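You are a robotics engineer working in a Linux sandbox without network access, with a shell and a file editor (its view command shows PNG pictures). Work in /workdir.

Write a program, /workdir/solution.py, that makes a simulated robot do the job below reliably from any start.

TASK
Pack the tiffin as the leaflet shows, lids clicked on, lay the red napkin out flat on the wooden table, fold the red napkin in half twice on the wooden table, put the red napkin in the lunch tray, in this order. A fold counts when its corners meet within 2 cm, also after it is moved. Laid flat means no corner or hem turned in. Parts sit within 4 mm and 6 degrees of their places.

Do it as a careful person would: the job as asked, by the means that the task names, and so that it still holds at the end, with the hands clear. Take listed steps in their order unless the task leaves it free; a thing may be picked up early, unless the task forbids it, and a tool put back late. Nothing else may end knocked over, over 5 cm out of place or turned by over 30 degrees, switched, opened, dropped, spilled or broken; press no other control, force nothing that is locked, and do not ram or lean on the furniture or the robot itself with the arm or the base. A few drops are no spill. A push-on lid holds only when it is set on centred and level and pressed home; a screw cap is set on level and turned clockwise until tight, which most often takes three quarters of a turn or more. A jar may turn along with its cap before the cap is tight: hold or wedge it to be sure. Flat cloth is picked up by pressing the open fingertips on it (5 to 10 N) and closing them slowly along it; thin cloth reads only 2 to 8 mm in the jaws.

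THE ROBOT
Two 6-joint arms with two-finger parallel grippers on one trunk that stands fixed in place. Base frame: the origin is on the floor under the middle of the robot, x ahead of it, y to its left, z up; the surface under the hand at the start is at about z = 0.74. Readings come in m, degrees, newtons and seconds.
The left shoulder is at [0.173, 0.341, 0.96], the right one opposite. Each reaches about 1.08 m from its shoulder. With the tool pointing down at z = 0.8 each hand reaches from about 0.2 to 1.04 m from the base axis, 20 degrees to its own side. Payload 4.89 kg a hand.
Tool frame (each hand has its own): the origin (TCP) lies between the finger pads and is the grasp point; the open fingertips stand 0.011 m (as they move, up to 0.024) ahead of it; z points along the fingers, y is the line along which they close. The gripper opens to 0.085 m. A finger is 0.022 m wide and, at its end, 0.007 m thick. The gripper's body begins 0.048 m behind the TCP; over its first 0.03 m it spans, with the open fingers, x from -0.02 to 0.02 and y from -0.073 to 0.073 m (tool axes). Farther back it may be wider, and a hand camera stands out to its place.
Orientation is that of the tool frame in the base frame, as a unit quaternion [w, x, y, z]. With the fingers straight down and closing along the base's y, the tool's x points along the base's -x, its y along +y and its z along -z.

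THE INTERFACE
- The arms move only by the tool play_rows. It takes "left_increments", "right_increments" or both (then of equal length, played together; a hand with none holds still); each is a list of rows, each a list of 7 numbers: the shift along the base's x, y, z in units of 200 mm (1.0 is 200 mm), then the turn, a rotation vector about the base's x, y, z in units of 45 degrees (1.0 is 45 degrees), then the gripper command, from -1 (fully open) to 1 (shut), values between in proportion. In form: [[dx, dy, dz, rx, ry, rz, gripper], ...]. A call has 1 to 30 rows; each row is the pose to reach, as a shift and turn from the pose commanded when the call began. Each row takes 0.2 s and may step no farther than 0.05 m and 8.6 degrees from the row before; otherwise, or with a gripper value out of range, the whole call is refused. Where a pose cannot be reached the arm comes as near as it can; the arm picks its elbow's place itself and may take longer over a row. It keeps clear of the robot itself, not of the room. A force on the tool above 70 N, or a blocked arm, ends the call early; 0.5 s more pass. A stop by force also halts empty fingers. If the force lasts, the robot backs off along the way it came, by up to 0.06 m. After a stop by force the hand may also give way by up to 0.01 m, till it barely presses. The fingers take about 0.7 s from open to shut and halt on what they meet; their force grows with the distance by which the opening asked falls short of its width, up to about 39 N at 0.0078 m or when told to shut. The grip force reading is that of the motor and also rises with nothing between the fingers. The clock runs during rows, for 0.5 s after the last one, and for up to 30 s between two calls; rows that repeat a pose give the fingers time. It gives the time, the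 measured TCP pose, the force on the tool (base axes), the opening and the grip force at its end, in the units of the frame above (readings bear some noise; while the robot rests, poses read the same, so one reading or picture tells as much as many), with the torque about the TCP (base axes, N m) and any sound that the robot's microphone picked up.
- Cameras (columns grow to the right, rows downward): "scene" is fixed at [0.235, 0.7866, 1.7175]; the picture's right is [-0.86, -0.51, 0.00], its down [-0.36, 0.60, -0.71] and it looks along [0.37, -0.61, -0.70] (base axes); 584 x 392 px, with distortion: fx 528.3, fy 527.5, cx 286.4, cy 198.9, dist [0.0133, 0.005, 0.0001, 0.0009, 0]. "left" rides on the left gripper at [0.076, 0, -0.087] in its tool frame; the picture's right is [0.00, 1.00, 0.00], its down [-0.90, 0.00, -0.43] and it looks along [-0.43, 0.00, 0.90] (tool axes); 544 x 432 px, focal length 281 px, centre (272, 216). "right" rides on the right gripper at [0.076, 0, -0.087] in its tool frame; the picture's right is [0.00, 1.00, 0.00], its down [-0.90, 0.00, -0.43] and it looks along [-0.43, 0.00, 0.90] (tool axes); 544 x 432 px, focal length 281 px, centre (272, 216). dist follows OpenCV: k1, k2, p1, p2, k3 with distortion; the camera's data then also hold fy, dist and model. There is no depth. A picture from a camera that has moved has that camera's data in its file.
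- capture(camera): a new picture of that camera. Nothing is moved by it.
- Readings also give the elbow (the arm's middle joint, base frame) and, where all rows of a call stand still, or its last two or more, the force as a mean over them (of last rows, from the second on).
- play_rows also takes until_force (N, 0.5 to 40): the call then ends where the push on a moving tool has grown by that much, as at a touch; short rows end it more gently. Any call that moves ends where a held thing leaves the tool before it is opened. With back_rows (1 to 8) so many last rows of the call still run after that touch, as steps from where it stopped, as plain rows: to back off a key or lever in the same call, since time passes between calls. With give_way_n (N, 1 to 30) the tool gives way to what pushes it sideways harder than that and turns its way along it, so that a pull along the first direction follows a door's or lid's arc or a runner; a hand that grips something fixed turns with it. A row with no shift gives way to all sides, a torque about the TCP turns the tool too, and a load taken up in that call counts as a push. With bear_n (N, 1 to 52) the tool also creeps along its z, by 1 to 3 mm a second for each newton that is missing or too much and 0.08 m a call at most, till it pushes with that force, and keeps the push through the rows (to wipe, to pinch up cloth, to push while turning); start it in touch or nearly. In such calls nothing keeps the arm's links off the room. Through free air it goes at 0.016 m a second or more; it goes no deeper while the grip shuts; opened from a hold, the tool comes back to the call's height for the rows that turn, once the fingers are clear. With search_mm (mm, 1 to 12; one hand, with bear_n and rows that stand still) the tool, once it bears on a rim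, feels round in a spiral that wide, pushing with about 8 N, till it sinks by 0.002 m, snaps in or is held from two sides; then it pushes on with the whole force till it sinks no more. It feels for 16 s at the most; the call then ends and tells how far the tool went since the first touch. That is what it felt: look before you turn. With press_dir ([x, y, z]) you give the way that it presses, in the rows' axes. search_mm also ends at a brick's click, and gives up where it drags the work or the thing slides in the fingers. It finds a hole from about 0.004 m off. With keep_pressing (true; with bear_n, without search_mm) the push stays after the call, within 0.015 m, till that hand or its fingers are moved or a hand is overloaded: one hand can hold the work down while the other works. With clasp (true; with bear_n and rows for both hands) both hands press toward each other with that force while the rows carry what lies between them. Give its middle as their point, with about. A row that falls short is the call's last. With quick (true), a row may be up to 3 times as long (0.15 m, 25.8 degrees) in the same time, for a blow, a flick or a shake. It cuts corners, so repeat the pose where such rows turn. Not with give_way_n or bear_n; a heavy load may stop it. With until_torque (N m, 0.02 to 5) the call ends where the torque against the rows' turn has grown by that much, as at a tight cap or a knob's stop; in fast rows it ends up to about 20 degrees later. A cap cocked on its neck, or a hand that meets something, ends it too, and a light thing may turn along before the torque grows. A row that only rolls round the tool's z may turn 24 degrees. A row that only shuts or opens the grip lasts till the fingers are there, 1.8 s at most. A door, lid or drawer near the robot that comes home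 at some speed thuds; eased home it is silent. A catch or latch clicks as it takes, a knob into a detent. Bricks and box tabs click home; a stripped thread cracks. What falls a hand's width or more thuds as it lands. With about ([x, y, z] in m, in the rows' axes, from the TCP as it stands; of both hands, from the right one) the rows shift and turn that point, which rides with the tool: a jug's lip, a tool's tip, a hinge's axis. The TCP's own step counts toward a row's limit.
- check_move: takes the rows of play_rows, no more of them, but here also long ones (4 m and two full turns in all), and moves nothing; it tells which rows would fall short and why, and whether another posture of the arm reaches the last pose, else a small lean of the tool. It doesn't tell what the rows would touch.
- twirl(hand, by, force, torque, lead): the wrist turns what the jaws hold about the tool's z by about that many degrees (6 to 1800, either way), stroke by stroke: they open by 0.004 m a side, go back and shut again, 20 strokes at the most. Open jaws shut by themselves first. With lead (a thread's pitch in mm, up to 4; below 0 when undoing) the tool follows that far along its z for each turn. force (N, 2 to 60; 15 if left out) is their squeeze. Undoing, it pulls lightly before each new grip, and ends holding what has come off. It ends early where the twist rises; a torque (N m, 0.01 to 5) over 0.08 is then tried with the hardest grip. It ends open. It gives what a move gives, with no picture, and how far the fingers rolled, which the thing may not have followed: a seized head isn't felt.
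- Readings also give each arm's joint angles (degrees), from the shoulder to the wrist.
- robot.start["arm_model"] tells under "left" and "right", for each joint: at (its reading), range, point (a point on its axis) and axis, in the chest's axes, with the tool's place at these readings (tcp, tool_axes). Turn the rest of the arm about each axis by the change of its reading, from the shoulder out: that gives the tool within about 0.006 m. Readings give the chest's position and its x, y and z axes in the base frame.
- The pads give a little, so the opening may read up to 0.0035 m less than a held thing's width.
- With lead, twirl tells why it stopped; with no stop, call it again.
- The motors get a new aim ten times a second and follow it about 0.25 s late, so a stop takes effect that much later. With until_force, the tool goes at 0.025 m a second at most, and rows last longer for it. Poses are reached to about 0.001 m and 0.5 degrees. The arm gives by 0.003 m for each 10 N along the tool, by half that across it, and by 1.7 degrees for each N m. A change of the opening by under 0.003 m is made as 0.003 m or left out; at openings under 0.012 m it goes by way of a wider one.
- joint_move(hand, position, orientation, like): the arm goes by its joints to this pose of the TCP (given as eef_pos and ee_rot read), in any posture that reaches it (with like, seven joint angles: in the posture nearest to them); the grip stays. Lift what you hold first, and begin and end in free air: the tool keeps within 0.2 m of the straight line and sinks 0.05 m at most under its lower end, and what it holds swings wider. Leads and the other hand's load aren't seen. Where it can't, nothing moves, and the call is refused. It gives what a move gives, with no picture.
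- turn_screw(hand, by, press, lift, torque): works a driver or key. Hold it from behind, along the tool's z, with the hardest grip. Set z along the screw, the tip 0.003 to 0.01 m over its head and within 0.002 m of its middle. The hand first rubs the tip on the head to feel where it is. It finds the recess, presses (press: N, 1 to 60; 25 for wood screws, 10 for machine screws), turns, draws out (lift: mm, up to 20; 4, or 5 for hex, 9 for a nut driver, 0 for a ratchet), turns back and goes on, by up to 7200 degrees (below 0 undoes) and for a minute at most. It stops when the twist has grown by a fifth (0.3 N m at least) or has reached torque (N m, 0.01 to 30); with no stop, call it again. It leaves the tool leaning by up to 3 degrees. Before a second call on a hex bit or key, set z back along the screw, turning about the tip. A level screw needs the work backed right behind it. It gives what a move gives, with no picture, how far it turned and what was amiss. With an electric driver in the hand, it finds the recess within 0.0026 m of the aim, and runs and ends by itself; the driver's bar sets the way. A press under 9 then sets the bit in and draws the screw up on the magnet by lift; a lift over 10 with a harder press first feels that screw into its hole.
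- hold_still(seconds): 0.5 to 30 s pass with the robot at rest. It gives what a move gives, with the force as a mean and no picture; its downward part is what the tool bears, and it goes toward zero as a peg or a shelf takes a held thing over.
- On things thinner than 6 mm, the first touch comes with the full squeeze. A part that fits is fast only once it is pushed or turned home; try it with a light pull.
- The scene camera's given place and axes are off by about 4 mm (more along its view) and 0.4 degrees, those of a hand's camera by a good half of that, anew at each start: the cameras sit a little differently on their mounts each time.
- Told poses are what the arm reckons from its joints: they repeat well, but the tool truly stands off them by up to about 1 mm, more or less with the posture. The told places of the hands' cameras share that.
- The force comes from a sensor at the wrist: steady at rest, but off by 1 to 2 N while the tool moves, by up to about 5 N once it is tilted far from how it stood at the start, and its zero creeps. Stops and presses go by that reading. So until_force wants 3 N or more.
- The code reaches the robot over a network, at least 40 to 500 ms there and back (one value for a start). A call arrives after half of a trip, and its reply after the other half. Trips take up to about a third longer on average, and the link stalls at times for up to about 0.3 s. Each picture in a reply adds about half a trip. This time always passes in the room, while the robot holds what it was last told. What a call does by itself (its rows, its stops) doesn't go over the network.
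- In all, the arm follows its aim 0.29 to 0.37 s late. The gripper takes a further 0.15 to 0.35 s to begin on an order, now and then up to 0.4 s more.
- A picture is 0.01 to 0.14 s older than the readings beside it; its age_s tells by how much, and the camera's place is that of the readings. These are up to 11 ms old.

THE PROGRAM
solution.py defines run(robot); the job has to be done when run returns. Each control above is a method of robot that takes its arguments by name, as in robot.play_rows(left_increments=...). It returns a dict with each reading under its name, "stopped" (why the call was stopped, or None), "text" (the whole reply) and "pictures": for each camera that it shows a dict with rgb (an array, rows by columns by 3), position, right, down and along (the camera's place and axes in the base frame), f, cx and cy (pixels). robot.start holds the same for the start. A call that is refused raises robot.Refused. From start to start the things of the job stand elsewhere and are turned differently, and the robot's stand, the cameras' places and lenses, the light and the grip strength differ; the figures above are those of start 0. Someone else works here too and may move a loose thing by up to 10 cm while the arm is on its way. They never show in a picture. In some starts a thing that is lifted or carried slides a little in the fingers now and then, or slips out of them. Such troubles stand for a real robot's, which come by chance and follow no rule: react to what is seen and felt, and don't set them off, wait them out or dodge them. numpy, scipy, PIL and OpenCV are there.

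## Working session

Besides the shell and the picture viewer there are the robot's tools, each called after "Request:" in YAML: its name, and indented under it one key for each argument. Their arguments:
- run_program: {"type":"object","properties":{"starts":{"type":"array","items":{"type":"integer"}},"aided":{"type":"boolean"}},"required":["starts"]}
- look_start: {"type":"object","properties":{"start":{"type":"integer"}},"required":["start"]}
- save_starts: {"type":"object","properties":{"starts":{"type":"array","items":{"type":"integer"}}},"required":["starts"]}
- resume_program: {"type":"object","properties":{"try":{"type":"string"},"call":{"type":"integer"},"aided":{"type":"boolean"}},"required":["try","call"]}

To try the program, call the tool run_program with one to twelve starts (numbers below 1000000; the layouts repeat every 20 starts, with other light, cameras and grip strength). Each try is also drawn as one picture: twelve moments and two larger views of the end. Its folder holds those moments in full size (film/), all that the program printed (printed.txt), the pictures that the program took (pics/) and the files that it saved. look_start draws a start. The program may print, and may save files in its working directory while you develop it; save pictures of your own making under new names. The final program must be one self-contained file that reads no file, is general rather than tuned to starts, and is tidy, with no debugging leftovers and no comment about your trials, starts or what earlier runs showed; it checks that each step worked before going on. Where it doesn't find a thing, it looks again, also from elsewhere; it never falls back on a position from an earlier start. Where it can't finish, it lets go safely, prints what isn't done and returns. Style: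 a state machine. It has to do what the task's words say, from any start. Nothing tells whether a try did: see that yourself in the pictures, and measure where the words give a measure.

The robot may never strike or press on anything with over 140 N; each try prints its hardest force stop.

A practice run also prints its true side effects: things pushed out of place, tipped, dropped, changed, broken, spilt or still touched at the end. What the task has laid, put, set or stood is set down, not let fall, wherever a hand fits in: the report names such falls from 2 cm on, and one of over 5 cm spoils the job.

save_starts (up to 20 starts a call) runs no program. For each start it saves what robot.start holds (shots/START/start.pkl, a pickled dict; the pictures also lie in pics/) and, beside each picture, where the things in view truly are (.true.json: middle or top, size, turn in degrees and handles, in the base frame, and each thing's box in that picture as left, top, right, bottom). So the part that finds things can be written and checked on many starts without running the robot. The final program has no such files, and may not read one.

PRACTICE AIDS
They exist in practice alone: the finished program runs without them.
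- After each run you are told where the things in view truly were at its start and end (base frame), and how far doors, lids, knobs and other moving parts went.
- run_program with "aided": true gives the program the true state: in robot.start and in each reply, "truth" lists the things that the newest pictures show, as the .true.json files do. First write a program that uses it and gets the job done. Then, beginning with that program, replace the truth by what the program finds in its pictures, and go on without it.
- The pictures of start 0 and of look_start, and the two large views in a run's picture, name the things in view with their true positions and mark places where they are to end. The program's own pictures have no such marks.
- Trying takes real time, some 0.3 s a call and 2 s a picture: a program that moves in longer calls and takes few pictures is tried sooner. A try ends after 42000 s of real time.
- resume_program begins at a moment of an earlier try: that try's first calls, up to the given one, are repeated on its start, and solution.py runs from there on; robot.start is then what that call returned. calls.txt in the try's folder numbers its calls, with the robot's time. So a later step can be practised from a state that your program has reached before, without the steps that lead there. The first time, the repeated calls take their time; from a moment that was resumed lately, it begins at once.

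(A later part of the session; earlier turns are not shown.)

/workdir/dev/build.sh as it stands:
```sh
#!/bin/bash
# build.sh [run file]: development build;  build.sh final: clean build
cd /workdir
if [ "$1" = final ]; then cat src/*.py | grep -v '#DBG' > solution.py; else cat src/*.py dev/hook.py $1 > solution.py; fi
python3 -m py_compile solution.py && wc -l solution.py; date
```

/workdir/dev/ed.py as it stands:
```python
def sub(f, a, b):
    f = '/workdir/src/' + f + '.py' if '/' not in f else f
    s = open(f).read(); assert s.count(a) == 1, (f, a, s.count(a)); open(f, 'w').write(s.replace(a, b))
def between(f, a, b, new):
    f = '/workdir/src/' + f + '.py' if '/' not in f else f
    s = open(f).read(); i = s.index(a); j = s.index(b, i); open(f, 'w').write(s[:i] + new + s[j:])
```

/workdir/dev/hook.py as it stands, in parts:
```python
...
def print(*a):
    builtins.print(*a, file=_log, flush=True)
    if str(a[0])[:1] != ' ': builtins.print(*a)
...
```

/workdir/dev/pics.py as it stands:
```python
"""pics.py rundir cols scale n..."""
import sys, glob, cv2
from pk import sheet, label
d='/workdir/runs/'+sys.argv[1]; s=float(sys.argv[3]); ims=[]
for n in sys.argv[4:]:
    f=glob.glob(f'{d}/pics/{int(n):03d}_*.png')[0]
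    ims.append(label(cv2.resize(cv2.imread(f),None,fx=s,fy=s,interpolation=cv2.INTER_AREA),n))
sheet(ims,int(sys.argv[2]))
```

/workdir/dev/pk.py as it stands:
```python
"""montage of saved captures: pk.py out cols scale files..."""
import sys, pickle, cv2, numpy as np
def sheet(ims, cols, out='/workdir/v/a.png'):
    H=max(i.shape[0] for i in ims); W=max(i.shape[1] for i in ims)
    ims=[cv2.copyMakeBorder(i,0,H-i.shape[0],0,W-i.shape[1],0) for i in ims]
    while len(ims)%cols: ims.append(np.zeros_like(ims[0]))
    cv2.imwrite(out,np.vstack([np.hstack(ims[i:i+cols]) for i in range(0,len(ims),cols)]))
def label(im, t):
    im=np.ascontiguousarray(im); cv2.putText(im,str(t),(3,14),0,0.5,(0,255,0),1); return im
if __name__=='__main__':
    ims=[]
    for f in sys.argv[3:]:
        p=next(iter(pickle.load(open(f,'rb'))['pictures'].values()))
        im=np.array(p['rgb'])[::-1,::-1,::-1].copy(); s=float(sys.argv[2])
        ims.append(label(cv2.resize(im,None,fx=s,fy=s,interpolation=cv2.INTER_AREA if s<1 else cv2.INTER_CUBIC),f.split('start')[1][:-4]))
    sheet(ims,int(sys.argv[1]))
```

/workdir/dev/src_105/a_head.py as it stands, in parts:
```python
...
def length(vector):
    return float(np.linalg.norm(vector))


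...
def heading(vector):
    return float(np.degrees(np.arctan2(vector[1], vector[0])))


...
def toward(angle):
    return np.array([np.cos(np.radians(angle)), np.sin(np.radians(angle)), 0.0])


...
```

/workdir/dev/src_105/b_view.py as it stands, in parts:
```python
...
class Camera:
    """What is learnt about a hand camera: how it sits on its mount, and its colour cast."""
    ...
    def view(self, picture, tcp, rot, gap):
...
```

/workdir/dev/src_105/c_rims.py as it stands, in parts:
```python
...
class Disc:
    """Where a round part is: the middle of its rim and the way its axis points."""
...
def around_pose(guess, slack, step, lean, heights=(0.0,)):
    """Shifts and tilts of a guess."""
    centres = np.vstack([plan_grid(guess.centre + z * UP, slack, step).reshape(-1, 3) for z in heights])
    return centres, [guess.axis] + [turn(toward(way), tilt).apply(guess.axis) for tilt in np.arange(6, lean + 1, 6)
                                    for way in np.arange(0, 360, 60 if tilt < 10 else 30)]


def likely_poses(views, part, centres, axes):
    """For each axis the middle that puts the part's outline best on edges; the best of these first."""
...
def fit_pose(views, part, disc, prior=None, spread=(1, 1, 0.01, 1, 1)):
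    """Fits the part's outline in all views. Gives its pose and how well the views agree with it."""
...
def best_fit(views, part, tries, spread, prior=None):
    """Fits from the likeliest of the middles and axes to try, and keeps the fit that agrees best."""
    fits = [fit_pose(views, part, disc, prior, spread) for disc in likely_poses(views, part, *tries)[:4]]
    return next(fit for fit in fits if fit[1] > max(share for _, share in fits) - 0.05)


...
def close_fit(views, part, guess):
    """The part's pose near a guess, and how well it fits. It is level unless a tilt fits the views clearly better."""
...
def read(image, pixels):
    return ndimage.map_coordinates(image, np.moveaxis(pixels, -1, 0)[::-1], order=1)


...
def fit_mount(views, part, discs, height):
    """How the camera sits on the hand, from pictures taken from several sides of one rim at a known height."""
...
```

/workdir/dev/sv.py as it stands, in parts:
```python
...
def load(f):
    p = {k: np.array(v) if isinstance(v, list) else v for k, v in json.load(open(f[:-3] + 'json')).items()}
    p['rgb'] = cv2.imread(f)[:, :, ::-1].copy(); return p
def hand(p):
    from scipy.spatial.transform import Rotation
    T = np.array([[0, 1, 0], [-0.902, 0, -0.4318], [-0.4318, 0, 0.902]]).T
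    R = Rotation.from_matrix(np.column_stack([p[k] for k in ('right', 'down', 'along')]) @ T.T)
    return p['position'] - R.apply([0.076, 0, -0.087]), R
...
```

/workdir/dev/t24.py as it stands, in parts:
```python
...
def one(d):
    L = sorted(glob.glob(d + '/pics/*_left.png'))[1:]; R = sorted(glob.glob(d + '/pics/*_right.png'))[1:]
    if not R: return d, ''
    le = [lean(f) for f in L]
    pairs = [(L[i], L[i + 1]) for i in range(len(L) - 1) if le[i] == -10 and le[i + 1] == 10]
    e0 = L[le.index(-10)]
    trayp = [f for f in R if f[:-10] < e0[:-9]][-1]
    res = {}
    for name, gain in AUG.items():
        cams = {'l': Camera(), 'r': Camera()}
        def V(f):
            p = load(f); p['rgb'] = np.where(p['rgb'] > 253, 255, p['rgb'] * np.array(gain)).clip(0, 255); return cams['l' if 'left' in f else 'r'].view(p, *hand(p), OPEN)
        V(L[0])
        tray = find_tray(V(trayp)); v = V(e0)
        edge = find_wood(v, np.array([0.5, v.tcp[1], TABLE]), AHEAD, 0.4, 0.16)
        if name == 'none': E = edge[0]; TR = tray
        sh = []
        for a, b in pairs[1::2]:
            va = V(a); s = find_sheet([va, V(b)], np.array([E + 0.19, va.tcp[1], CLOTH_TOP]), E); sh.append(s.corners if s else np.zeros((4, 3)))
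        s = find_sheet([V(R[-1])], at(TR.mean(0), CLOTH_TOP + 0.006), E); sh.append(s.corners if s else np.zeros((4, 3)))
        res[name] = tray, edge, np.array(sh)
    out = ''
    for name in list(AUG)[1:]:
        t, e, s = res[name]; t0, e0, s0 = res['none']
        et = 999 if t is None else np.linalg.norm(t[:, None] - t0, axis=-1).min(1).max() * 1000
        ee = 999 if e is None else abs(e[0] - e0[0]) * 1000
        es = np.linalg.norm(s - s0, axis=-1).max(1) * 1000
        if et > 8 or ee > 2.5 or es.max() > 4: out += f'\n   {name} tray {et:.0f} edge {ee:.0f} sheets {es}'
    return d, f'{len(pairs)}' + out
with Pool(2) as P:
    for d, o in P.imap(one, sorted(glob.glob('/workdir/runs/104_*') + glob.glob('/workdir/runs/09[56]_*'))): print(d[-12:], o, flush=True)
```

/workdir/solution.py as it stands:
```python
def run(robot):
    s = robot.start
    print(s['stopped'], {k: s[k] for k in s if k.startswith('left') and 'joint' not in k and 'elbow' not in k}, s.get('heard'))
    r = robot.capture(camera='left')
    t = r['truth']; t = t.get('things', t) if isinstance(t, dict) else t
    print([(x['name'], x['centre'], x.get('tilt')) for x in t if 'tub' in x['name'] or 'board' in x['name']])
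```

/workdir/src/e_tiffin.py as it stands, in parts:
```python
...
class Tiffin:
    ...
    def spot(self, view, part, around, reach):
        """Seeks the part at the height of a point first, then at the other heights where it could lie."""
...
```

View /workdir/v/a.png

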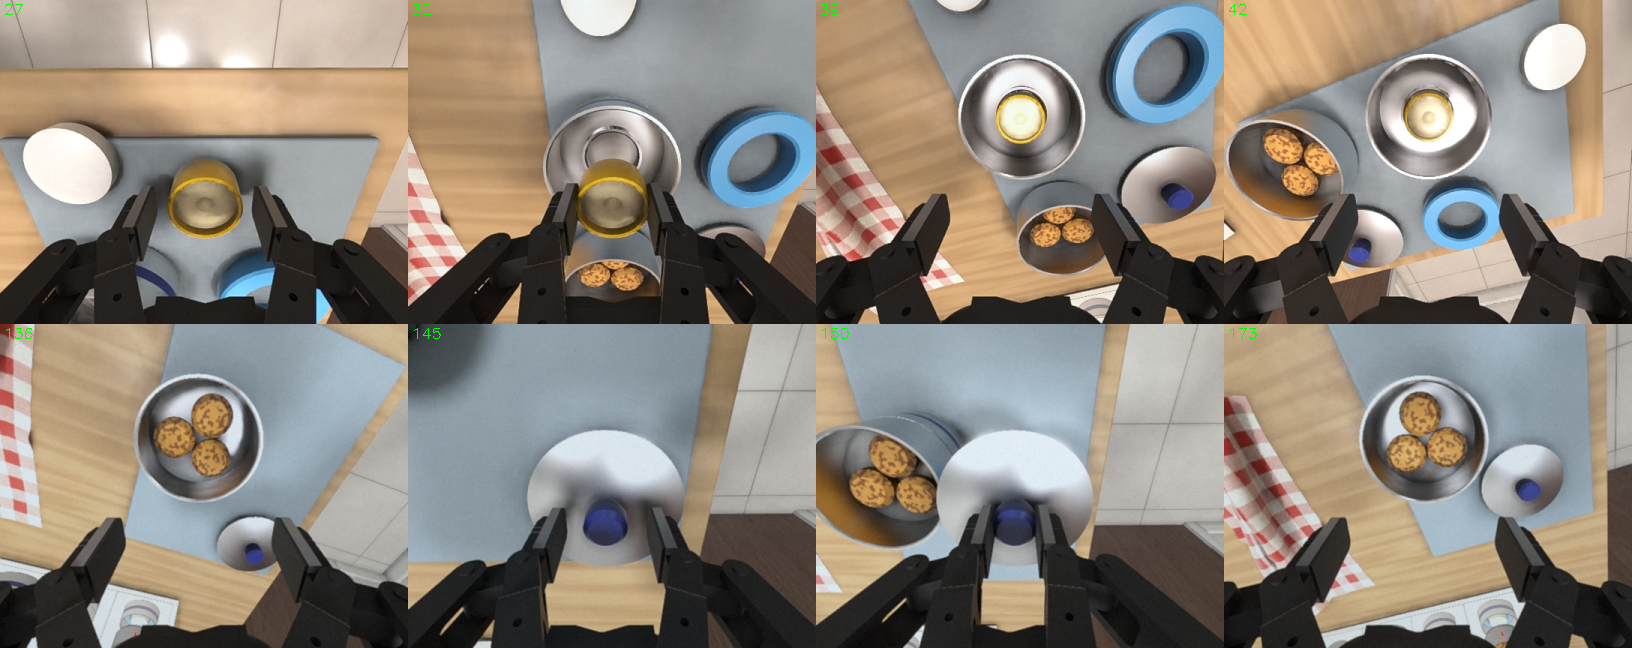

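```bash
cd /workdir/dev && cat > t32.py <<'E'
src = open('t24.py').read(); exec(src[:src.index('def one')])
np.set_printoptions(precision=2)
def pose(f):
    return hand({k: np.array(v) if isinstance(v, list) else v for k, v in json.load(open(f[:-3] + 'json')).items()})
def prep(d):
    L = sorted(glob.glob(d + '/pics/*_left.png'))[1:]; P = [pose(f) for f in L]
    yaw = [round(heading(R.apply([-1, 0, 0]))) for t, R in P]
    cam = Camera()
    def V(i, gap=OPEN): p = load(L[i]); return cam.view(p, *P[i], gap)
    V(0); i = yaw.index(70); views = [V(k) for k in (i, i + 1, i + 2)]
    g = at(P[i][0] - 0.03 * toward(70), BOARD + 0.05)
    discs = [spot(v, CUTLET_TIN, g, 0.03)[0] for v in views]
    if None in discs: return None
    cam.mount = fit_mount(views, CUTLET_TIN, [close_fit([v], CUTLET_TIN, x)[0] for v, x in zip(views, discs)], BOARD + 0.05)[0]
    ks = [k for k, (t, R) in enumerate(P) if abs(t[2] - 0.890) < 0.003 and abs(P[k - 1][0][2] - 0.791) < 0.003]
    out = []
    for k in ks:
        j = [j for j in range(k) if abs(P[j][0][2] - 0.917) < 0.003][-2:]
        vs = [V(x) for x in j]; g = at(P[j[1]][0] - 0.03 * toward(yaw[j[1]]), 0.837)
        disc = close_fit(vs, CUTLET_TIN, spot(vs[1], CUTLET_TIN, g, 0.03)[0])[0]
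        out.append((d.split('/')[-1], V(k, 0.026), Disc(at(disc.centre, 0.837), UP)))
    return out
def one(d):
    try: cases = prep(d) or []
    except Exception as e: return []
    for n, (name, v, disc) in enumerate(cases): pickle.dump((v, disc), open(f'/tmp/lid_{name}_{n}.pkl', 'wb'))
    out = []
    for name, v, disc in cases:
        found, share = best_fit([v], CUTLET_TIN, around_pose(disc, 0.004, 0.0007, 0), (1, 1, 0.0005, 0.005, 0.005), disc)
        out.append((name, round(share, 2), (found.centre - disc.centre)[:2] * 1000))
    return out
with Pool(2) as P: out = sum(P.map(one, sorted(glob.glob('/workdir/runs/10[45]_*') + glob.glob('/workdir/runs/09[56]_*') + glob.glob('/workdir/runs/087_*'))), [])
for o in sorted(out, key=lambda o: o[1])[:12]: print(*o)
print(len(out), np.percentile([o[1] for o in out], [10, 50, 90]), np.percentile([length(o[2]) for o in out], [50, 90, 100]))
E
export OMP_NUM_THREADS=1; time python3 t32.py
```

```text
096_start253 0.29 [-2.16 -1.66]
104_start270 0.33 [-1.61 -1.15]
105_start281 0.34 [-0.3  -2.96]
095_start244 0.53 [-0.03  0.34]
087_start237 0.55 [0.1 0.4]
095_start239 0.55 [-0.05  0.29]
096_start263 0.55 [-0.54  0.45]
104_start267 0.55 [-0.21  0.05]
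104_start275 0.56 [-0.21  0.27]
105_start284 0.56 [-0.16  0.14]
105_start286 0.56 [-0.32  0.07]
087_start232 0.57 [-0.46 -0.07]
58 [0.55 0.61 0.66] [0.38 0.77 2.98]
real	1m29.735s
user	2m41.026s
sys	0m1.517s
```

```bash
cd /workdir/dev && python3 - <<'E'
from ed import *
sub('c_rims', '''    """Fits from the likeliest of the middles and axes to try, and keeps the fit that agrees best."""
    fits = [fit_pose(views, part, disc, prior, spread) for disc in likely_poses(views, part, *tries)[:4]]
''', '''    """Fits from the prior and from the likeliest of the middles and axes to try, and keeps the fit that agrees best."""
    fits = [fit_pose(views, part, disc, prior, spread) for disc in [prior] + likely_poses(views, part, *tries)[:4] if disc]
''')
E
cat > t33.py <<'E'
src = open('t24.py').read(); exec(src[:src.index('def one')])
np.set_printoptions(precision=2)
rng = np.random.default_rng(1)
for off in (0, 0.0015, 0.003):
  out = []
  for f in sorted(glob.glob('/tmp/lid_*.pkl')):
    v, true = pickle.load(open(f, 'rb')); disc = Disc(true.centre + off * toward(rng.uniform(0, 360)), UP)
    found, share = best_fit([v], CUTLET_TIN, around_pose(disc, 0.004, 0.0007, 0), (1, 1, 0.0005, 0.005, 0.005), disc)
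    out.append((f[9:-4], round(share, 2), round(length(found.centre - true.centre) * 1000, 1)))
  print(off, sorted(out, key=lambda o: o[1])[:4], sorted(out, key=lambda o: -o[2])[:4])
E
python3 t33.py
```

```text
0 [('095_start239_0', 0.53, 0.5), ('095_start244_0', 0.53, 0.8), ('096_start253_0', 0.54, 0.7), ('087_start237_0', 0.55, 0.5)] [('104_start265_0', 0.69, 1.3), ('087_start236_0', 0.68, 1.2), ('096_start257_0', 0.66, 1.2), ('087_start240_0', 0.64, 1.1)]
0.0015 [('104_start270_0', 0.52, 1.1), ('095_start239_0', 0.53, 0.5), ('095_start244_0', 0.53, 0.8), ('096_start263_0', 0.53, 0.7)] [('096_start257_0', 0.66, 1.3), ('104_start265_0', 0.69, 1.3), ('104_start267_0', 0.61, 1.3), ('087_start236_0', 0.68, 1.2)]
0.003 [('095_start239_0', 0.53, 0.5), ('095_start244_0', 0.53, 0.7), ('087_start237_0', 0.54, 0.5), ('096_start262_0', 0.54, 0.5)] [('095_start246_0', 0.65, 1.4), ('096_start257_0', 0.66, 1.3), ('104_start265_0', 0.69, 1.3), ('105_start285_0', 0.63, 1.3)]
```

```bash
cd /workdir && for d in runs/087_* runs/088_* runs/095_* runs/096_* runs/104_* runs/105_*; do [ -f $d/log.txt ] && continue; sort -u $d/printed.txt | sed "s|$| @${d#runs/}|"; done | grep -v "^ *@" | sed 's/_start/:/' | awk -F' @' '{a[$1]=a[$1]" "$2; n[$1]++} END {for (k in a) print n[k], k, a[k]}' | sort -rn
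```

```text
3 While putting a part in the tiffin: the cutlet tin slipped out of the fingers  087:239 095:245 105:283
3 While putting a part in the tiffin: the cooling ring is not between the fingers  095:248 104:270 105:286
3 Not done: pack the tiffin, lay the napkin out flat, fold it once, fold it twice, put it in the tray  087:231 087:239 104:273
2 While putting a part in the tiffin: the tub lid is not between the fingers  087:231 104:272
2 While putting a part in the tiffin: the tiffin lid slipped out of the fingers  104:264 105:280
2 While putting a part in the tiffin: the tiffin lid is not between the fingers  104:264 104:267
2 While putting a part in the tiffin: the mayo tub slipped out of the fingers  087:231 096:252
2 While looking at a part: the pictures of the tub lid do not agree  096:263 104:274
1 While putting a part in the tiffin: the mayo tub does not go into its place  105:280
1 While putting a part in the tiffin: the cutlet tin no longer stands where it did  105:281
1 While putting a part in the tiffin: the bottom tin no longer stands where it did  104:270
1 While putting a part in the tiffin: a hand met something on its way  105:283
1 While looking at a part: the cutlet tin is not to be seen  087:239
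1 While finding the parts: the board under the parts is not to be seen  104:273
```

```bash
cd /workdir/dev && python3 - <<'E'
from sv import *
np.set_printoptions(precision=3, suppress=True)
for d in ('095_start248', '104_start270', '105_start286', '104_start267', '104_start272', '096_start263', '104_start274'):
  print(d, end=': ')
  for f in sorted(glob.glob(f'/workdir/runs/{d}/pics/*_left.png'))[8:]:
    t, R = hand({k: np.array(v) if isinstance(v, list) else v for k, v in json.load(open(f[:-3] + 'json')).items()})
    if abs(t[2] - 1.013) < 0.003: break
    if t[2] < 0.812 or d[-3:] in ('263', '274') and int(f[-12:-9]) < 110: print(f[-12:-9], *(t * 1000).round().astype(int), end=' | ')
  print()
E
```

```text
095_start248: 028 474 305 778 | 047 540 230 783 | 057 625 168 788 | 076 510 87 769 | 096 539 235 773 | 104 625 167 798 | 129 630 300 793 | 163 580 272 784 | 171 626 168 810 | 187 764 118 804 | 209 763 298 791 | 
104_start270: 022 607 124 792 | 045 522 447 778 | 063 579 411 782 | 072 678 273 785 | 091 574 285 773 | 102 678 273 798 | 128 678 404 784 | 167 609 384 785 | 200 702 393 784 | 208 679 273 809 | 223 813 224 805 | 245 811 404 791 | 
105_start286: 027 507 302 783 | 039 627 219 787 | 059 506 146 770 | 078 526 197 773 | 089 627 219 799 | 115 631 351 794 | 145 601 355 785 | 153 625 218 810 | 169 764 168 804 | 192 765 349 791 | 
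104_start267: 028 519 219 784 | 037 624 175 788 | 057 523 96 769 | 076 524 157 772 | 087 624 175 797 | 112 628 308 784 | 120 624 175 809 | 137 761 126 804 | 160 761 307 791 | 193 701 288 791 | 
104_start272: 031 476 408 778 | 049 534 408 784 | 058 626 318 788 | 078 526 333 779 | 100 539 389 772 | 108 626 318 798 | 133 631 451 784 | 141 627 318 810 | 157 765 268 804 | 180 764 449 792 | 
096_start263: 021 606 179 872 | 024 462 98 853 | 026 463 98 853 | 031 459 96 778 | 045 494 278 856 | 047 495 278 856 | 051 494 277 781 | 056 575 168 844 | 061 575 168 785 | 067 584 141 859 | 070 603 179 859 | 071 603 179 859 | 073 446 222 848 | 076 447 221 848 | 081 442 222 773 | 086 575 168 833 | 089 575 168 798 | 095 585 141 864 | 098 604 179 864 | 102 603 158 874 | 105 587 198 874 | 107 603 158 866 | 109 587 198 866 | 126 581 300 784 | 134 576 168 810 | 150 714 118 804 | 173 713 298 792 | 
104_start274: 020 701 278 876 | 023 549 451 857 | 025 550 450 856 | 029 550 452 782 | 036 676 268 844 | 040 676 269 786 | 046 685 241 859 | 048 704 280 860 | 049 704 280 860 | 052 580 323 846 | 054 581 323 845 | 059 582 325 773 | 064 676 269 833 | 068 675 269 798 | 074 685 241 864 | 076 704 279 864 | 081 704 258 874 | 084 686 298 874 | 086 703 259 866 | 089 686 299 866 | 090 686 299 866 | 098 681 399 847 | 101 681 401 847 | 105 680 401 784 | 114 676 267 809 | 130 813 217 804 | 153 813 398 791 | 
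```

```bash
cd /workdir && dev/build.sh final && diff dev/solution_105.py solution.py
```

```text
1994 solution.py
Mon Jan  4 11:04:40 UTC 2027
439,440c439,440
<     """Fits from the likeliest of the middles and axes to try, and keeps the fit that agrees best."""
<     fits = [fit_pose(views, part, disc, prior, spread) for disc in likely_poses(views, part, *tries)[:4]]
---
>     """Fits from the prior and from the likeliest of the middles and axes to try, and keeps the fit that agrees best."""
>     fits = [fit_pose(views, part, disc, prior, spread) for disc in [prior] + likely_poses(views, part, *tries)[:4] if disc]
1034c1034,1035
<         pose = self.carrying(at(point, BOARD + part.height + 0.008), rot)
---
>         # Should the part slip, the fingertips must not be level with its top edge.
>         pose = self.carrying(at(point, BOARD + part.height + (0.008 if part is TUB else 0.015)), rot)
```

Request:
run_program:
  starts: [287,288,289,290,291,292,293,294,295,296,297,298]

```text
start 287: the program ran to its end; ended at 581 s after 359 calls; force stops 0; side effects: none; picture: runs/109_start287/film.png
truly, at the start (base frame, m): bottom tiffin tin middle [0.623, 0.177, 0.771], turned -90.0 degrees; mini mayo tub middle [0.519, 0.22, 0.762], turned -166.0 degrees; cooling ring middle [0.628, 0.309, 0.758], turned -90.0 degrees; cutlet tin middle [0.761, 0.177, 0.773], turned -90.0 degrees; white tub lid middle [0.524, 0.099, 0.751], turned 71.0 degrees; tiffin lid middle [0.761, 0.307, 0.765], turned -90.0 degrees; red napkin middle [0.684, -0.093, 0.754], its own corners [[0.851, -0.009, 0.741], [0.844, -0.188, 0.744], [0.519, -0.178, 0.741], [0.523, -0.013, 0.742]], 40% lying open; wooden table top [0.843, -0.095, 0.74], turned -90.0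 degrees; lunch tray top [0.619, -0.427, 0.744], turned -92.0 degrees; lunch tray middle [0.619, -0.427, 0.749], turned -92.0 degrees; tiffin board middle [0.653, 0.241, 0.744], turned -90.0 degrees
truly, at the end (base frame, m): bottom tiffin tin middle [0.624, 0.177, 0.771], turned -90.0 degrees; cutlet tin middle [0.624, 0.177, 0.812], turned -90.0 degrees; tiffin lid middle [0.624, 0.177, 0.847], turned -90.0 degrees; red napkin middle [0.614, -0.425, 0.746], its own corners [[0.536, -0.513, 0.747], [0.524, -0.51, 0.745], [0.526, -0.504, 0.746], [0.531, -0.509, 0.747]], 27% lying open; wooden table top [0.843, -0.095, 0.74], turned -90.0 degrees; lunch tray top [0.619, -0.427, 0.744], turned -92.0 degrees; lunch tray middle [0.619, -0.427, 0.749], turned -92.0 degrees; tiffin board middle [0.653, 0.241, 0.744], turned -90.0 degrees

start 288: the program ran to its end; ended at 811 s after 456 calls; force stops 0; side effects: none; picture: runs/109_start288/film.png
truly, at the start (base frame, m): bottom tiffin tin middle [0.626, 0.169, 0.771], turned -90.0 degrees; mini mayo tub middle [0.48, 0.306, 0.759], turned 49.0 degrees; cooling ring middle [0.631, 0.301, 0.758], turned -90.0 degrees; cutlet tin middle [0.764, 0.169, 0.773], turned -90.0 degrees; white tub lid middle [0.511, 0.089, 0.751], turned 173.0 degrees; tiffin lid middle [0.764, 0.299, 0.765], turned -90.0 degrees; red napkin middle [0.684, -0.093, 0.754], its own corners [[0.851, -0.009, 0.741], [0.844, -0.189, 0.744], [0.519, -0.178, 0.741], [0.523, -0.013, 0.742]], 40% lying open; wooden table top [0.842, -0.095, 0.74], turned -90.0 degrees; lunch tray top [0.641, -0.423, 0.744], turned -90.0 degrees; tiffin board middle [0.656, 0.233, 0.744], turned -90.0 degrees; lunch tray middle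 [0.641, -0.423, 0.749], turned -90.0 degrees; tiffin leaflet middle [1.031, 0.025, 0.873], turned -90.0 degrees
truly, at the end (base frame, m): bottom tiffin tin middle [0.626, 0.169, 0.771], turned -90.0 degrees; cutlet tin middle [0.627, 0.168, 0.812], turned -91.0 degrees; tiffin lid middle [0.627, 0.168, 0.847], turned -90.0 degrees; red napkin middle [0.643, -0.423, 0.746], its own corners [[0.563, -0.51, 0.748], [0.559, -0.513, 0.745], [0.559, -0.509, 0.746], [0.559, -0.504, 0.748]], 26% lying open; wooden table top [0.842, -0.095, 0.74], turned -90.0 degrees; lunch tray top [0.641, -0.423, 0.744], turned -90.0 degrees; lunch tray middle [0.641, -0.423, 0.749], turned -90.0 degrees; tiffin board middle [0.656, 0.233, 0.744], turned -90.0 degrees
While putting a part in the tiffin: the tub lid does not go into its place
While putting a part in the tiffin: the cutlet tin is not between the fingers

start 289: the program ran to its end; ended at 699 s after 411 calls; force stops 0; side effects: none; picture: runs/109_start289/film.png
truly, at the start (base frame, m): bottom tiffin tin middle [0.526, 0.319, 0.771], turned -90.0 degrees; mini mayo tub middle [0.425, 0.401, 0.762], turned -75.0 degrees; cooling ring middle [0.531, 0.451, 0.758], turned -90.0 degrees; cutlet tin middle [0.664, 0.319, 0.773], turned -90.0 degrees; white tub lid middle [0.389, 0.257, 0.751], turned -57.0 degrees; tiffin lid middle [0.664, 0.449, 0.765], turned -90.0 degrees; red napkin middle [0.584, 0.057, 0.754], its own corners [[0.751, 0.141, 0.741], [0.744, -0.039, 0.744], [0.419, -0.028, 0.741], [0.423, 0.137, 0.742]], 40% lying open; wooden table top [0.742, 0.055, 0.74], turned -90.0 degrees; lunch tray top [0.541, -0.273, 0.744], turned -90.0 degrees; tiffin board middle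 [0.556, 0.383, 0.744], turned -90.0 degrees; lunch tray middle [0.541, -0.273, 0.749], turned -90.0 degrees
truly, at the end (base frame, m): bottom tiffin tin middle [0.526, 0.319, 0.771], turned -90.0 degrees; cutlet tin middle [0.525, 0.318, 0.812], turned -89.0 degrees; tiffin lid middle [0.525, 0.318, 0.847], turned -90.0 degrees; red napkin middle [0.541, -0.281, 0.746], its own corners [[0.46, -0.367, 0.748], [0.454, -0.368, 0.745], [0.452, -0.362, 0.745], [0.457, -0.362, 0.748]], 25% lying open; wooden table top [0.742, 0.055, 0.74], turned -90.0 degrees; lunch tray top [0.541, -0.273, 0.744], turned -90.0 degrees; lunch tray middle [0.541, -0.273, 0.749], turned -90.0 degrees; tiffin board middle [0.556, 0.383, 0.744], turned -90.0 degrees

start 290: the program ran to its end; ended at 725 s after 410 calls; force stops 0; side effects: none; picture: runs/109_start290/film.png
truly, at the start (base frame, m): bottom tiffin tin middle [0.607, 0.177, 0.768], turned 86.0 degrees; mini mayo tub middle [0.529, 0.448, 0.76], turned 50.0 degrees; cooling ring middle [0.679, 0.405, 0.758], turned -89.0 degrees; cutlet tin middle [0.813, 0.274, 0.773], turned -89.0 degrees; white tub lid middle [0.575, 0.286, 0.755], turned -89.0 degrees; tiffin lid middle [0.812, 0.404, 0.765], turned -89.0 degrees; red napkin middle [0.734, 0.007, 0.754], its own corners [[0.901, 0.091, 0.741], [0.894, -0.088, 0.744], [0.569, -0.078, 0.741], [0.573, 0.087, 0.742]], 40% lying open; wooden table top [0.892, 0.005, 0.74], turned -90.0 degrees; lunch tray top [0.691, -0.323, 0.744], turned -90.0 degrees; lunch tray middle [0.691, -0.323, 0.749], turned -90.0 degrees; tiffin board middle [0.705, 0.337, 0.744], turned -89.0 degrees
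truly, at the end (base frame, m): bottom tiffin tin middle [0.683, 0.274, 0.771], turned 79.0 degrees; cutlet tin middle [0.683, 0.274, 0.812], turned -92.0 degrees; tiffin lid middle [0.683, 0.274, 0.847], turned -87.0 degrees; red napkin middle [0.687, -0.319, 0.746], its own corners [[0.607, -0.407, 0.748], [0.601, -0.403, 0.745], [0.602, -0.404, 0.745], [0.603, -0.406, 0.747]], 26% lying open; wooden table top [0.892, 0.005, 0.74], turned -90.0 degrees; lunch tray top [0.691, -0.323, 0.744], turned -90.0 degrees; lunch tray middle [0.691, -0.323, 0.749], turned -90.0 degrees; tiffin board middle [0.705, 0.337, 0.744], turned -89.0 degrees
While putting a part in the tiffin: the cutlet tin does not go into its place

start 291: the program ran to its end; ended at 713 s after 356 calls; force stops 0; side effects: none; picture: runs/109_start291/film.png
truly, at the start (base frame, m): bottom tiffin tin middle [0.577, 0.216, 0.771], turned -87.0 degrees; mini mayo tub middle [0.472, 0.372, 0.762], turned -89.0 degrees; cooling ring middle [0.576, 0.348, 0.758], turned -87.0 degrees; cutlet tin middle [0.715, 0.223, 0.773], turned -87.0 degrees; white tub lid middle [0.438, 0.252, 0.754], turned 176.0 degrees; tiffin lid middle [0.709, 0.353, 0.765], turned -87.0 degrees; red napkin middle [0.634, -0.043, 0.754], its own corners [[0.801, 0.041, 0.741], [0.794, -0.139, 0.744], [0.469, -0.128, 0.741], [0.473, 0.037, 0.742]], 40% lying open; wooden table top [0.792, -0.045, 0.74], turned -90.0 degrees; lunch tray top [0.591, -0.373, 0.744], turned -90.0 degrees; lunch tray middle [0.591, -0.373, 0.749], turned -90.0 degrees; tiffin board middle [0.604, 0.282, 0.744], turned -87.0 degrees
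truly, at the end (base frame, m): bottom tiffin tin middle [0.578, 0.216, 0.771], turned -87.0 degrees; cutlet tin middle [0.579, 0.215, 0.812], turned -88.0 degrees; tiffin lid middle [0.579, 0.215, 0.847], turned -87.0 degrees; red napkin middle [0.591, -0.378, 0.746], its own corners [[0.511, -0.465, 0.748], [0.508, -0.466, 0.745], [0.507, -0.465, 0.745], [0.507, -0.462, 0.748]], 26% lying open; wooden table top [0.792, -0.045, 0.74], turned -90.0 degrees; lunch tray top [0.591, -0.373, 0.744], turned -90.0 degrees; lunch tray middle [0.591, -0.373, 0.749], turned -90.0 degrees; tiffin board middle [0.604, 0.282, 0.744], turned -87.0 degrees

start 292: the program ran to its end; ended at 653 s after 360 calls; force stops 0; side effects: none; picture: runs/109_start292/film.png
truly, at the start (base frame, m): bottom tiffin tin middle [0.626, 0.319, 0.771], turned -90.0 degrees; mini mayo tub middle [0.482, 0.408, 0.76], turned -43.0 degrees; cooling ring middle [0.631, 0.451, 0.758], turned -90.0 degrees; cutlet tin middle [0.764, 0.319, 0.773], turned -90.0 degrees; white tub lid middle [0.526, 0.333, 0.755], turned -90.0 degrees; tiffin lid middle [0.764, 0.449, 0.765], turned -90.0 degrees; red napkin middle [0.684, 0.057, 0.754], its own corners [[0.851, 0.141, 0.741], [0.844, -0.039, 0.744], [0.519, -0.028, 0.741], [0.523, 0.137, 0.742]], 40% lying open; wooden table top [0.842, 0.055, 0.74], turned -90.0 degrees; lunch tray top [0.641, -0.273, 0.744], turned -90.0 degrees; lunch tray middle [0.641, -0.273, 0.749], turned -90.0 degrees; tiffin board middle [0.656, 0.383, 0.744], turned -90.0 degrees
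truly, at the end (base frame, m): bottom tiffin tin middle [0.626, 0.319, 0.771], turned -90.0 degrees; cutlet tin middle [0.626, 0.318, 0.812], turned -90.0 degrees; tiffin lid middle [0.626, 0.318, 0.847], turned -90.0 degrees; red napkin middle [0.641, -0.275, 0.746], its own corners [[0.561, -0.361, 0.748], [0.556, -0.365, 0.745], [0.556, -0.362, 0.746], [0.556, -0.359, 0.748]], 26% lying open; wooden table top [0.842, 0.055, 0.74], turned -90.0 degrees; lunch tray top [0.641, -0.273, 0.744], turned -90.0 degrees; lunch tray middle [0.641, -0.273, 0.749], turned -90.0 degrees; tiffin board middle [0.656, 0.383, 0.744], turned -90.0 degrees

start 293: the program ran to its end; ended at 630 s after 380 calls; force stops 0; side effects: none; picture: runs/109_start293/film.png
truly, at the start (base frame, m): bottom tiffin tin middle [0.576, 0.219, 0.771], turned -90.0 degrees; mini mayo tub middle [0.432, 0.317, 0.76], turned -93.0 degrees; cooling ring middle [0.581, 0.351, 0.758], turned -90.0 degrees; cutlet tin middle [0.714, 0.219, 0.773], turned -90.0 degrees; white tub lid middle [0.464, 0.175, 0.755], turned -19.0 degrees; tiffin lid middle [0.714, 0.349, 0.765], turned -90.0 degrees; red napkin middle [0.634, -0.043, 0.754], its own corners [[0.801, 0.041, 0.741], [0.794, -0.139, 0.744], [0.469, -0.128, 0.741], [0.473, 0.037, 0.742]], 40% lying open; wooden table top [0.792, -0.045, 0.74], turned -90.0 degrees; lunch tray top [0.577, -0.374, 0.744], turned -90.0 degrees; tiffin board middle [0.606, 0.283, 0.744], turned -90.0 degrees; lunch tray middle [0.577, -0.374, 0.749], turned -90.0 degrees; tiffin leaflet middle [0.981, 0.075, 0.873], turned -90.0 degrees
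truly, at the end (base frame, m): bottom tiffin tin middle [0.576, 0.219, 0.771], turned -90.0 degrees; cutlet tin middle [0.576, 0.218, 0.812], turned -90.0 degrees; tiffin lid middle [0.576, 0.218, 0.847], turned -90.0 degrees; red napkin middle [0.576, -0.372, 0.746], its own corners [[0.498, -0.463, 0.747], [0.488, -0.458, 0.745], [0.487, -0.453, 0.745], [0.494, -0.458, 0.747]], 26% lying open; wooden table top [0.792, -0.045, 0.74], turned -90.0 degrees; lunch tray top [0.577, -0.374, 0.744], turned -90.0 degrees; lunch tray middle [0.577, -0.374, 0.749], turned -90.0 degrees; tiffin board middle [0.606, 0.283, 0.744], turned -90.0 degrees

start 294: the program ran to its end; ended at 647 s after 343 calls; force stops 0; side effects: none; picture: runs/109_start294/film.png
truly, at the start (base frame, m): bottom tiffin tin middle [0.676, 0.269, 0.771], turned -90.0 degrees; mini mayo tub middle [0.549, 0.452, 0.762], turned -115.0 degrees; cooling ring middle [0.681, 0.401, 0.758], turned -90.0 degrees; cutlet tin middle [0.814, 0.269, 0.773], turned -90.0 degrees; white tub lid middle [0.582, 0.325, 0.755], turned 83.0 degrees; tiffin lid middle [0.814, 0.399, 0.765], turned -90.0 degrees; red napkin middle [0.734, 0.007, 0.754], its own corners [[0.901, 0.091, 0.741], [0.894, -0.089, 0.744], [0.569, -0.078, 0.741], [0.573, 0.087, 0.742]], 40% lying open; wooden table top [0.892, 0.005, 0.74], turned -90.0 degrees; lunch tray top [0.691, -0.323, 0.744], turned -90.0 degrees; lunch tray middle [0.691, -0.323, 0.749], turned -90.0 degrees; tiffin board middle [0.706, 0.333, 0.744], turned -90.0 degrees
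truly, at the end (base frame, m): bottom tiffin tin middle [0.677, 0.269, 0.771], turned -90.0 degrees; cutlet tin middle [0.676, 0.269, 0.812], turned -90.0 degrees; tiffin lid middle [0.676, 0.269, 0.847], turned -90.0 degrees; red napkin middle [0.686, -0.327, 0.746], its own corners [[0.606, -0.413, 0.748], [0.601, -0.415, 0.745], [0.603, -0.415, 0.745], [0.602, -0.411, 0.748]], 26% lying open; wooden table top [0.892, 0.005, 0.74], turned -90.0 degrees; lunch tray top [0.691, -0.323, 0.744], turned -90.0 degrees; lunch tray middle [0.691, -0.323, 0.749], turned -90.0 degrees; tiffin board middle [0.706, 0.333, 0.744], turned -90.0 degrees

start 295: the program ran to its end; ended at 718 s after 378 calls; force stops 0; side effects: none; picture: runs/109_start295/film.png
truly, at the start (base frame, m): bottom tiffin tin middle [0.576, 0.169, 0.771], turned -90.0 degrees; mini mayo tub middle [0.438, 0.098, 0.759], turned -68.0 degrees; cooling ring middle [0.581, 0.301, 0.758], turned -90.0 degrees; cutlet tin middle [0.714, 0.169, 0.773], turned -90.0 degrees; white tub lid middle [0.478, 0.334, 0.755], turned 176.0 degrees; tiffin lid middle [0.714, 0.299, 0.765], turned -90.0 degrees; red napkin middle [0.634, -0.093, 0.754], its own corners [[0.801, -0.009, 0.741], [0.794, -0.189, 0.744], [0.469, -0.178, 0.741], [0.473, -0.013, 0.742]], 40% lying open; wooden table top [0.792, -0.095, 0.74], turned -90.0 degrees; lunch tray top [0.591, -0.423, 0.744], turned -90.0 degrees; tiffin board middle [0.606, 0.233, 0.744], turned -90.0 degrees; lunch tray middle [0.591, -0.423, 0.749], turned -90.0 degrees; tiffin leaflet middle [0.981, 0.025, 0.873], turned -90.0 degrees
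truly, at the end (base frame, m): bottom tiffin tin middle [0.577, 0.169, 0.771], turned -90.0 degrees; cutlet tin middle [0.576, 0.168, 0.812], turned -90.0 degrees; tiffin lid middle [0.576, 0.168, 0.847], turned -90.0 degrees; red napkin middle [0.589, -0.425, 0.746], its own corners [[0.509, -0.515, 0.748], [0.502, -0.509, 0.745], [0.504, -0.51, 0.745], [0.506, -0.513, 0.747]], 27% lying open; wooden table top [0.792, -0.095, 0.74], turned -90.0 degrees; lunch tray top [0.591, -0.423, 0.744], turned -90.0 degrees; lunch tray middle [0.591, -0.423, 0.749], turned -90.0 degrees; tiffin board middle [0.606, 0.233, 0.744], turned -90.0 degrees
While putting a part in the tiffin: the tub lid is not between the fingers

start 296: the program ran to its end; ended at 607 s after 368 calls; force stops 0; side effects: none; picture: runs/109_start296/film.png
truly, at the start (base frame, m): bottom tiffin tin middle [0.599, 0.126, 0.771], turned -49.0 degrees; mini mayo tub middle [0.543, 0.335, 0.762], turned -146.0 degrees; cooling ring middle [0.681, 0.301, 0.758], turned -90.0 degrees; cutlet tin middle [0.814, 0.169, 0.773], turned -90.0 degrees; white tub lid middle [0.556, 0.25, 0.755], turned 65.0 degrees; tiffin lid middle [0.814, 0.299, 0.765], turned -90.0 degrees; red napkin middle [0.734, -0.093, 0.754], its own corners [[0.901, -0.009, 0.741], [0.894, -0.189, 0.744], [0.569, -0.178, 0.741], [0.573, -0.013, 0.742]], 40% lying open; wooden table top [0.892, -0.095, 0.74], turned -90.0 degrees; lunch tray top [0.691, -0.423, 0.744], turned -90.0 degrees; tiffin board middle [0.706, 0.233, 0.744], turned -90.0 degrees; lunch tray middle [0.691, -0.423, 0.749], turned -90.0 degrees
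truly, at the end (base frame, m): bottom tiffin tin middle [0.64, 0.18, 0.771], turned -50.0 degrees; cutlet tin middle [0.639, 0.18, 0.812], turned -89.0 degrees; tiffin lid middle [0.639, 0.18, 0.847], turned -90.0 degrees; red napkin middle [0.692, -0.425, 0.746], its own corners [[0.61, -0.513, 0.748], [0.606, -0.509, 0.745], [0.607, -0.511, 0.745], [0.607, -0.511, 0.748]], 26% lying open; wooden table top [0.892, -0.095, 0.74], turned -90.0 degrees; lunch tray top [0.691, -0.423, 0.744], turned -90.0 degrees; lunch tray middle [0.691, -0.423, 0.749], turned -90.0 degrees; tiffin board middle [0.706, 0.233, 0.744], turned -90.0 degrees
While checking the camera: the pictures for the camera check do not agree

start 297: the program ran to its end; ended at 697 s after 349 calls; force stops 0; side effects: none; picture: runs/109_start297/film.png
truly, at the start (base frame, m): bottom tiffin tin middle [0.676, 0.269, 0.771], turned -90.0 degrees; mini mayo tub middle [0.56, 0.361, 0.762], turned -123.0 degrees; cooling ring middle [0.681, 0.401, 0.758], turned -90.0 degrees; cutlet tin middle [0.814, 0.269, 0.773], turned -90.0 degrees; white tub lid middle [0.566, 0.259, 0.755], turned -45.0 degrees; tiffin lid middle [0.814, 0.399, 0.765], turned -90.0 degrees; red napkin middle [0.734, 0.007, 0.754], its own corners [[0.901, 0.091, 0.741], [0.894, -0.089, 0.744], [0.569, -0.078, 0.741], [0.573, 0.087, 0.742]], 40% lying open; wooden table top [0.892, 0.005, 0.74], turned -90.0 degrees; lunch tray top [0.691, -0.323, 0.744], turned -90.0 degrees; tiffin board middle [0.706, 0.333, 0.744], turned -90.0 degrees; lunch tray middle [0.691, -0.323, 0.749], turned -90.0 degrees
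truly, at the end (base frame, m): bottom tiffin tin middle [0.697, 0.291, 0.771], turned -89.0 degrees; cutlet tin middle [0.696, 0.292, 0.812], turned -90.0 degrees; tiffin lid middle [0.696, 0.292, 0.847], turned -90.0 degrees; red napkin middle [0.688, -0.324, 0.746], its own corners [[0.608, -0.413, 0.748], [0.603, -0.411, 0.745], [0.602, -0.408, 0.745], [0.604, -0.41, 0.747]], 26% lying open; wooden table top [0.892, 0.005, 0.74], turned -90.0 degrees; lunch tray top [0.691, -0.323, 0.744], turned -90.0 degrees; lunch tray middle [0.691, -0.323, 0.749], turned -90.0 degrees; tiffin board middle [0.706, 0.333, 0.744], turned -90.0 degrees

start 298: the program ran to its end; ended at 586 s after 359 calls; force stops 0; side effects: none; picture: runs/109_start298/film.png
truly, at the start (base frame, m): bottom tiffin tin middle [0.625, 0.214, 0.771], turned -91.0 degrees; mini mayo tub middle [0.501, 0.303, 0.762], turned 57.0 degrees; cooling ring middle [0.632, 0.346, 0.758], turned -91.0 degrees; cutlet tin middle [0.763, 0.212, 0.773], turned -91.0 degrees; white tub lid middle [0.488, 0.162, 0.752], turned -99.0 degrees; tiffin lid middle [0.765, 0.342, 0.765], turned -91.0 degrees; red napkin middle [0.684, -0.043, 0.754], its own corners [[0.851, 0.041, 0.741], [0.844, -0.138, 0.744], [0.519, -0.128, 0.741], [0.523, 0.037, 0.742]], 40% lying open; wooden table top [0.843, -0.045, 0.74], turned -90.0 degrees; lunch tray top [0.641, -0.373, 0.744], turned -90.0 degrees; lunch tray middle [0.641, -0.373, 0.749], turned -90.0 degrees; tiffin board middle [0.656, 0.277, 0.744], turned -91.0 degrees
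truly, at the end (base frame, m): bottom tiffin tin middle [0.626, 0.214, 0.771], turned -91.0 degrees; cutlet tin middle [0.625, 0.213, 0.812], turned -90.0 degrees; tiffin lid middle [0.625, 0.213, 0.847], turned -93.0 degrees; red napkin middle [0.637, -0.372, 0.746], its own corners [[0.558, -0.459, 0.748], [0.548, -0.458, 0.745], [0.55, -0.456, 0.746], [0.552, -0.457, 0.748]], 25% lying open; wooden table top [0.843, -0.045, 0.74], turned -90.0 degrees; lunch tray top [0.641, -0.373, 0.744], turned -90.0 degrees; lunch tray middle [0.641, -0.373, 0.749], turned -90.0 degrees; tiffin board middle [0.656, 0.277, 0.744], turned -91.0 degrees
```

```bash
cd /workdir && cp solution.py dev/solution_109.py && rm -rf dev/src_109 && cp -r src dev/src_109; cd dev && cat > poses.py <<'E'
from sv import *
import sys
for d in sys.argv[1:]:
  print(d, end=': ')
  caps = [l.split() for l in open(f'/workdir/runs/{d}/calls.txt') if 'capture' in l]
  for k, f in enumerate(sorted(glob.glob(f'/workdir/runs/{d}/pics/*_left.png'))[1:]):
    t, R = hand({k: np.array(v) if isinstance(v, list) else v for k, v in json.load(open(f[:-3] + 'json')).items()})
    if abs(t[2] - 1.013) < 0.003: break
    print(f'{f[-12:-9]}(c{caps[k][0]})', *(t * 1000).round().astype(int), end=' | ')
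  print()
E
python3 poses.py 109_start288 109_start290; python3 poses.py 109_start296 | cut -c1-300
```

```text
109_start288: 003(c3) 520 269 1100 | 006(c5) 550 400 1050 | 008(c7) 627 220 1080 | 011(c9) 770 195 880 | 013(c11) 788 160 880 | 016(c13) 758 136 880 | 018(c15) 635 139 870 | 021(c17) 655 177 871 | 023(c19) 476 304 856 | 026(c21) 477 304 855 | 031(c25) 475 307 778 | 042(c34) 531 306 856 | 045(c36) 532 306 856 | 048(c39) 531 306 781 | 054(c43) 627 168 843 | 058(c46) 626 168 785 | 064(c51) 636 140 860 | 066(c53) 655 178 859 | 067(c54) 655 178 859 | 070(c56) 509 90 845 | 072(c58) 510 90 845 | 077(c62) 511 86 769 | 088(c71) 535 114 844 | 091(c73) 536 113 844 | 095(c77) 536 112 773 | 100(c81) 625 169 834 | 115(c93) 654 158 874 | 118(c95) 637 198 874 | 120(c97) 539 241 844 | 122(c99) 540 242 844 | 127(c103) 539 241 772 | 131(c107) 626 169 832 | 137(c111) 625 168 798 | 142(c116) 653 158 865 | 144(c118) 637 198 865 | 145(c119) 637 197 865 | 153(c126) 630 299 846 | 156(c128) 630 300 846 | 160(c132) 631 300 784 | 164(c136) 626 168 844 | 168(c139) 626 168 809 | 172(c143) 654 158 851 | 174(c145) 637 198 851 | 175(c146) 637 198 851 | 178(c148) 792 158 878 | 180(c150) 775 197 878 | 183(c153) 764 118 816 | 188(c157) 598 317 990 | 190(c159) 740 266 990 | 192(c161) 490 232 990 | 194(c163) 601 22 990 | 196(c165) 741 74 990 | 199(c167) 490 106 990 | 201(c169) 647 148 874 | 203(c171) 648 190 874 | 205(c173) 785 147 878 | 208(c175) 787 190 878 | 211(c178) 743 140 804 | 215(c182) 627 223 864 | 222(c188) 646 147 916 | 224(c190) 648 190 917 | 226(c192) 762 296 881 | 229(c194) 763 297 881 | 233(c198) 764 298 791 | 237(c202) 626 272 889 | 244(c208) 647 147 919 | 246(c210) 649 189 919 | 
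109_start290: 003(c3) 520 269 1101 | 006(c5) 670 328 1080 | 008(c7) 831 298 874 | 011(c9) 848 264 875 | 013(c11) 818 240 875 | 016(c13) 616 145 874 | 018(c15) 635 183 873 | 022(c18) 607 122 792 | 033(c26) 693 247 875 | 035(c28) 713 285 875 | 038(c30) 524 442 859 | 040(c32) 526 441 859 | 045(c36) 523 446 779 | 057(c45) 584 412 856 | 059(c47) 585 412 856 | 063(c50) 585 410 783 | 068(c54) 683 274 843 | 072(c57) 683 274 788 | 078(c62) 692 246 859 | 080(c64) 712 285 859 | 081(c65) 712 284 859 | 084(c67) 574 282 845 | 086(c69) 575 282 845 | 091(c73) 574 284 773 | 098(c79) 683 274 833 | 102(c82) 683 274 798 | 108(c87) 692 247 865 | 110(c89) 712 285 864 | 111(c90) 712 285 865 | 121(c98) 677 401 851 | 123(c100) 679 400 851 | 127(c104) 679 403 784 | 132(c108) 685 274 843 | 135(c111) 685 274 809 | 140(c115) 693 246 851 | 142(c117) 712 284 851 | 143(c118) 712 284 851 | 146(c120) 823 245 878 | 148(c122) 842 283 878 | 151(c125) 814 222 804 | 156(c129) 684 329 864 | 170(c141) 656 423 990 | 172(c143) 797 372 989 | 174(c145) 547 338 990 | 177(c147) 658 128 990 | 179(c149) 799 180 990 | 181(c151) 547 211 990 | 183(c153) 710 261 874 | 186(c155) 693 301 874 | 188(c157) 636 376 879 | 190(c159) 619 415 878 | 193(c162) 608 333 805 | 198(c166) 682 328 864 | 204(c172) 710 263 917 | 207(c174) 694 302 917 | 209(c176) 815 402 882 | 211(c178) 815 402 882 | 215(c182) 812 403 792 | 220(c186) 682 378 891 | 226(c192) 710 262 920 | 228(c194) 693 301 919 | 
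109_start296: 003(c3) 520 269 1100 | 006(c5) 668 244 1080 | 008(c7) 828 193 876 | 011(c9) 846 160 875 | 013(c11) 816 136 876 | 019(c15) 828 195 876 | 021(c17) 846 159 876 | 024(c19) 816 136 876 | 026(c21) 608 97 875 | 029(c23) 627 135 875 | 033(c26) 599 74 800 | 043(c34) 646 153 874 | 046(c36) 665 1
```

```bash
cd /workdir/dev && sed -n '78,93p' ../runs/109_start288/calls.txt | tr '\n' ';'; echo; sed -n '126,141p' ../runs/109_start290/calls.txt | tr '\n' ';'; python3 pics.py 109_start288 4 0.75 95 100 115 131 && cp ../v/a.png ../v/b.png && python3 pics.py 109_start290 4 0.75 151 156 183 198 && cp ../v/a.png ../v/c.png && python3 pics.py 109_start296 4 0.75 8 11 13 19 && python3 -c "
import cv2, numpy as np
cv2.imwrite('../v/a.png', np.vstack([cv2.imread('../v/b.png'), cv2.imread('../v/c.png'), cv2.imread('../v/a.png')]))"
```

```text
78 130.8 s play_rows;79 132.4 s play_rows;80 134.4 s play_rows;81 134.5 s capture;82 135.7 s play_rows;83 139.0 s play_rows;84 156.4 s play_rows;85 157.7 s play_rows;86 159.6 s play_rows;87 163.8 s play_rows;88 166.0 s play_rows;89 167.8 s play_rows;90 169.8 s play_rows;91 170.8 s play_rows;92 172.5 s play_rows;93 172.6 s capture;
126 210.0 s play_rows;127 211.6 s play_rows;128 214.1 s play_rows;129 214.2 s capture;130 216.3 s play_rows;131 218.6 s play_rows;132 236.1 s play_rows;133 237.1 s play_rows;134 239.2 s play_rows;135 243.3 s play_rows;136 245.7 s play_rows;137 247.6 s play_rows;138 249.7 s play_rows;139 250.6 s play_rows;140 253.3 s play_rows;141 253.4 s capture;
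```

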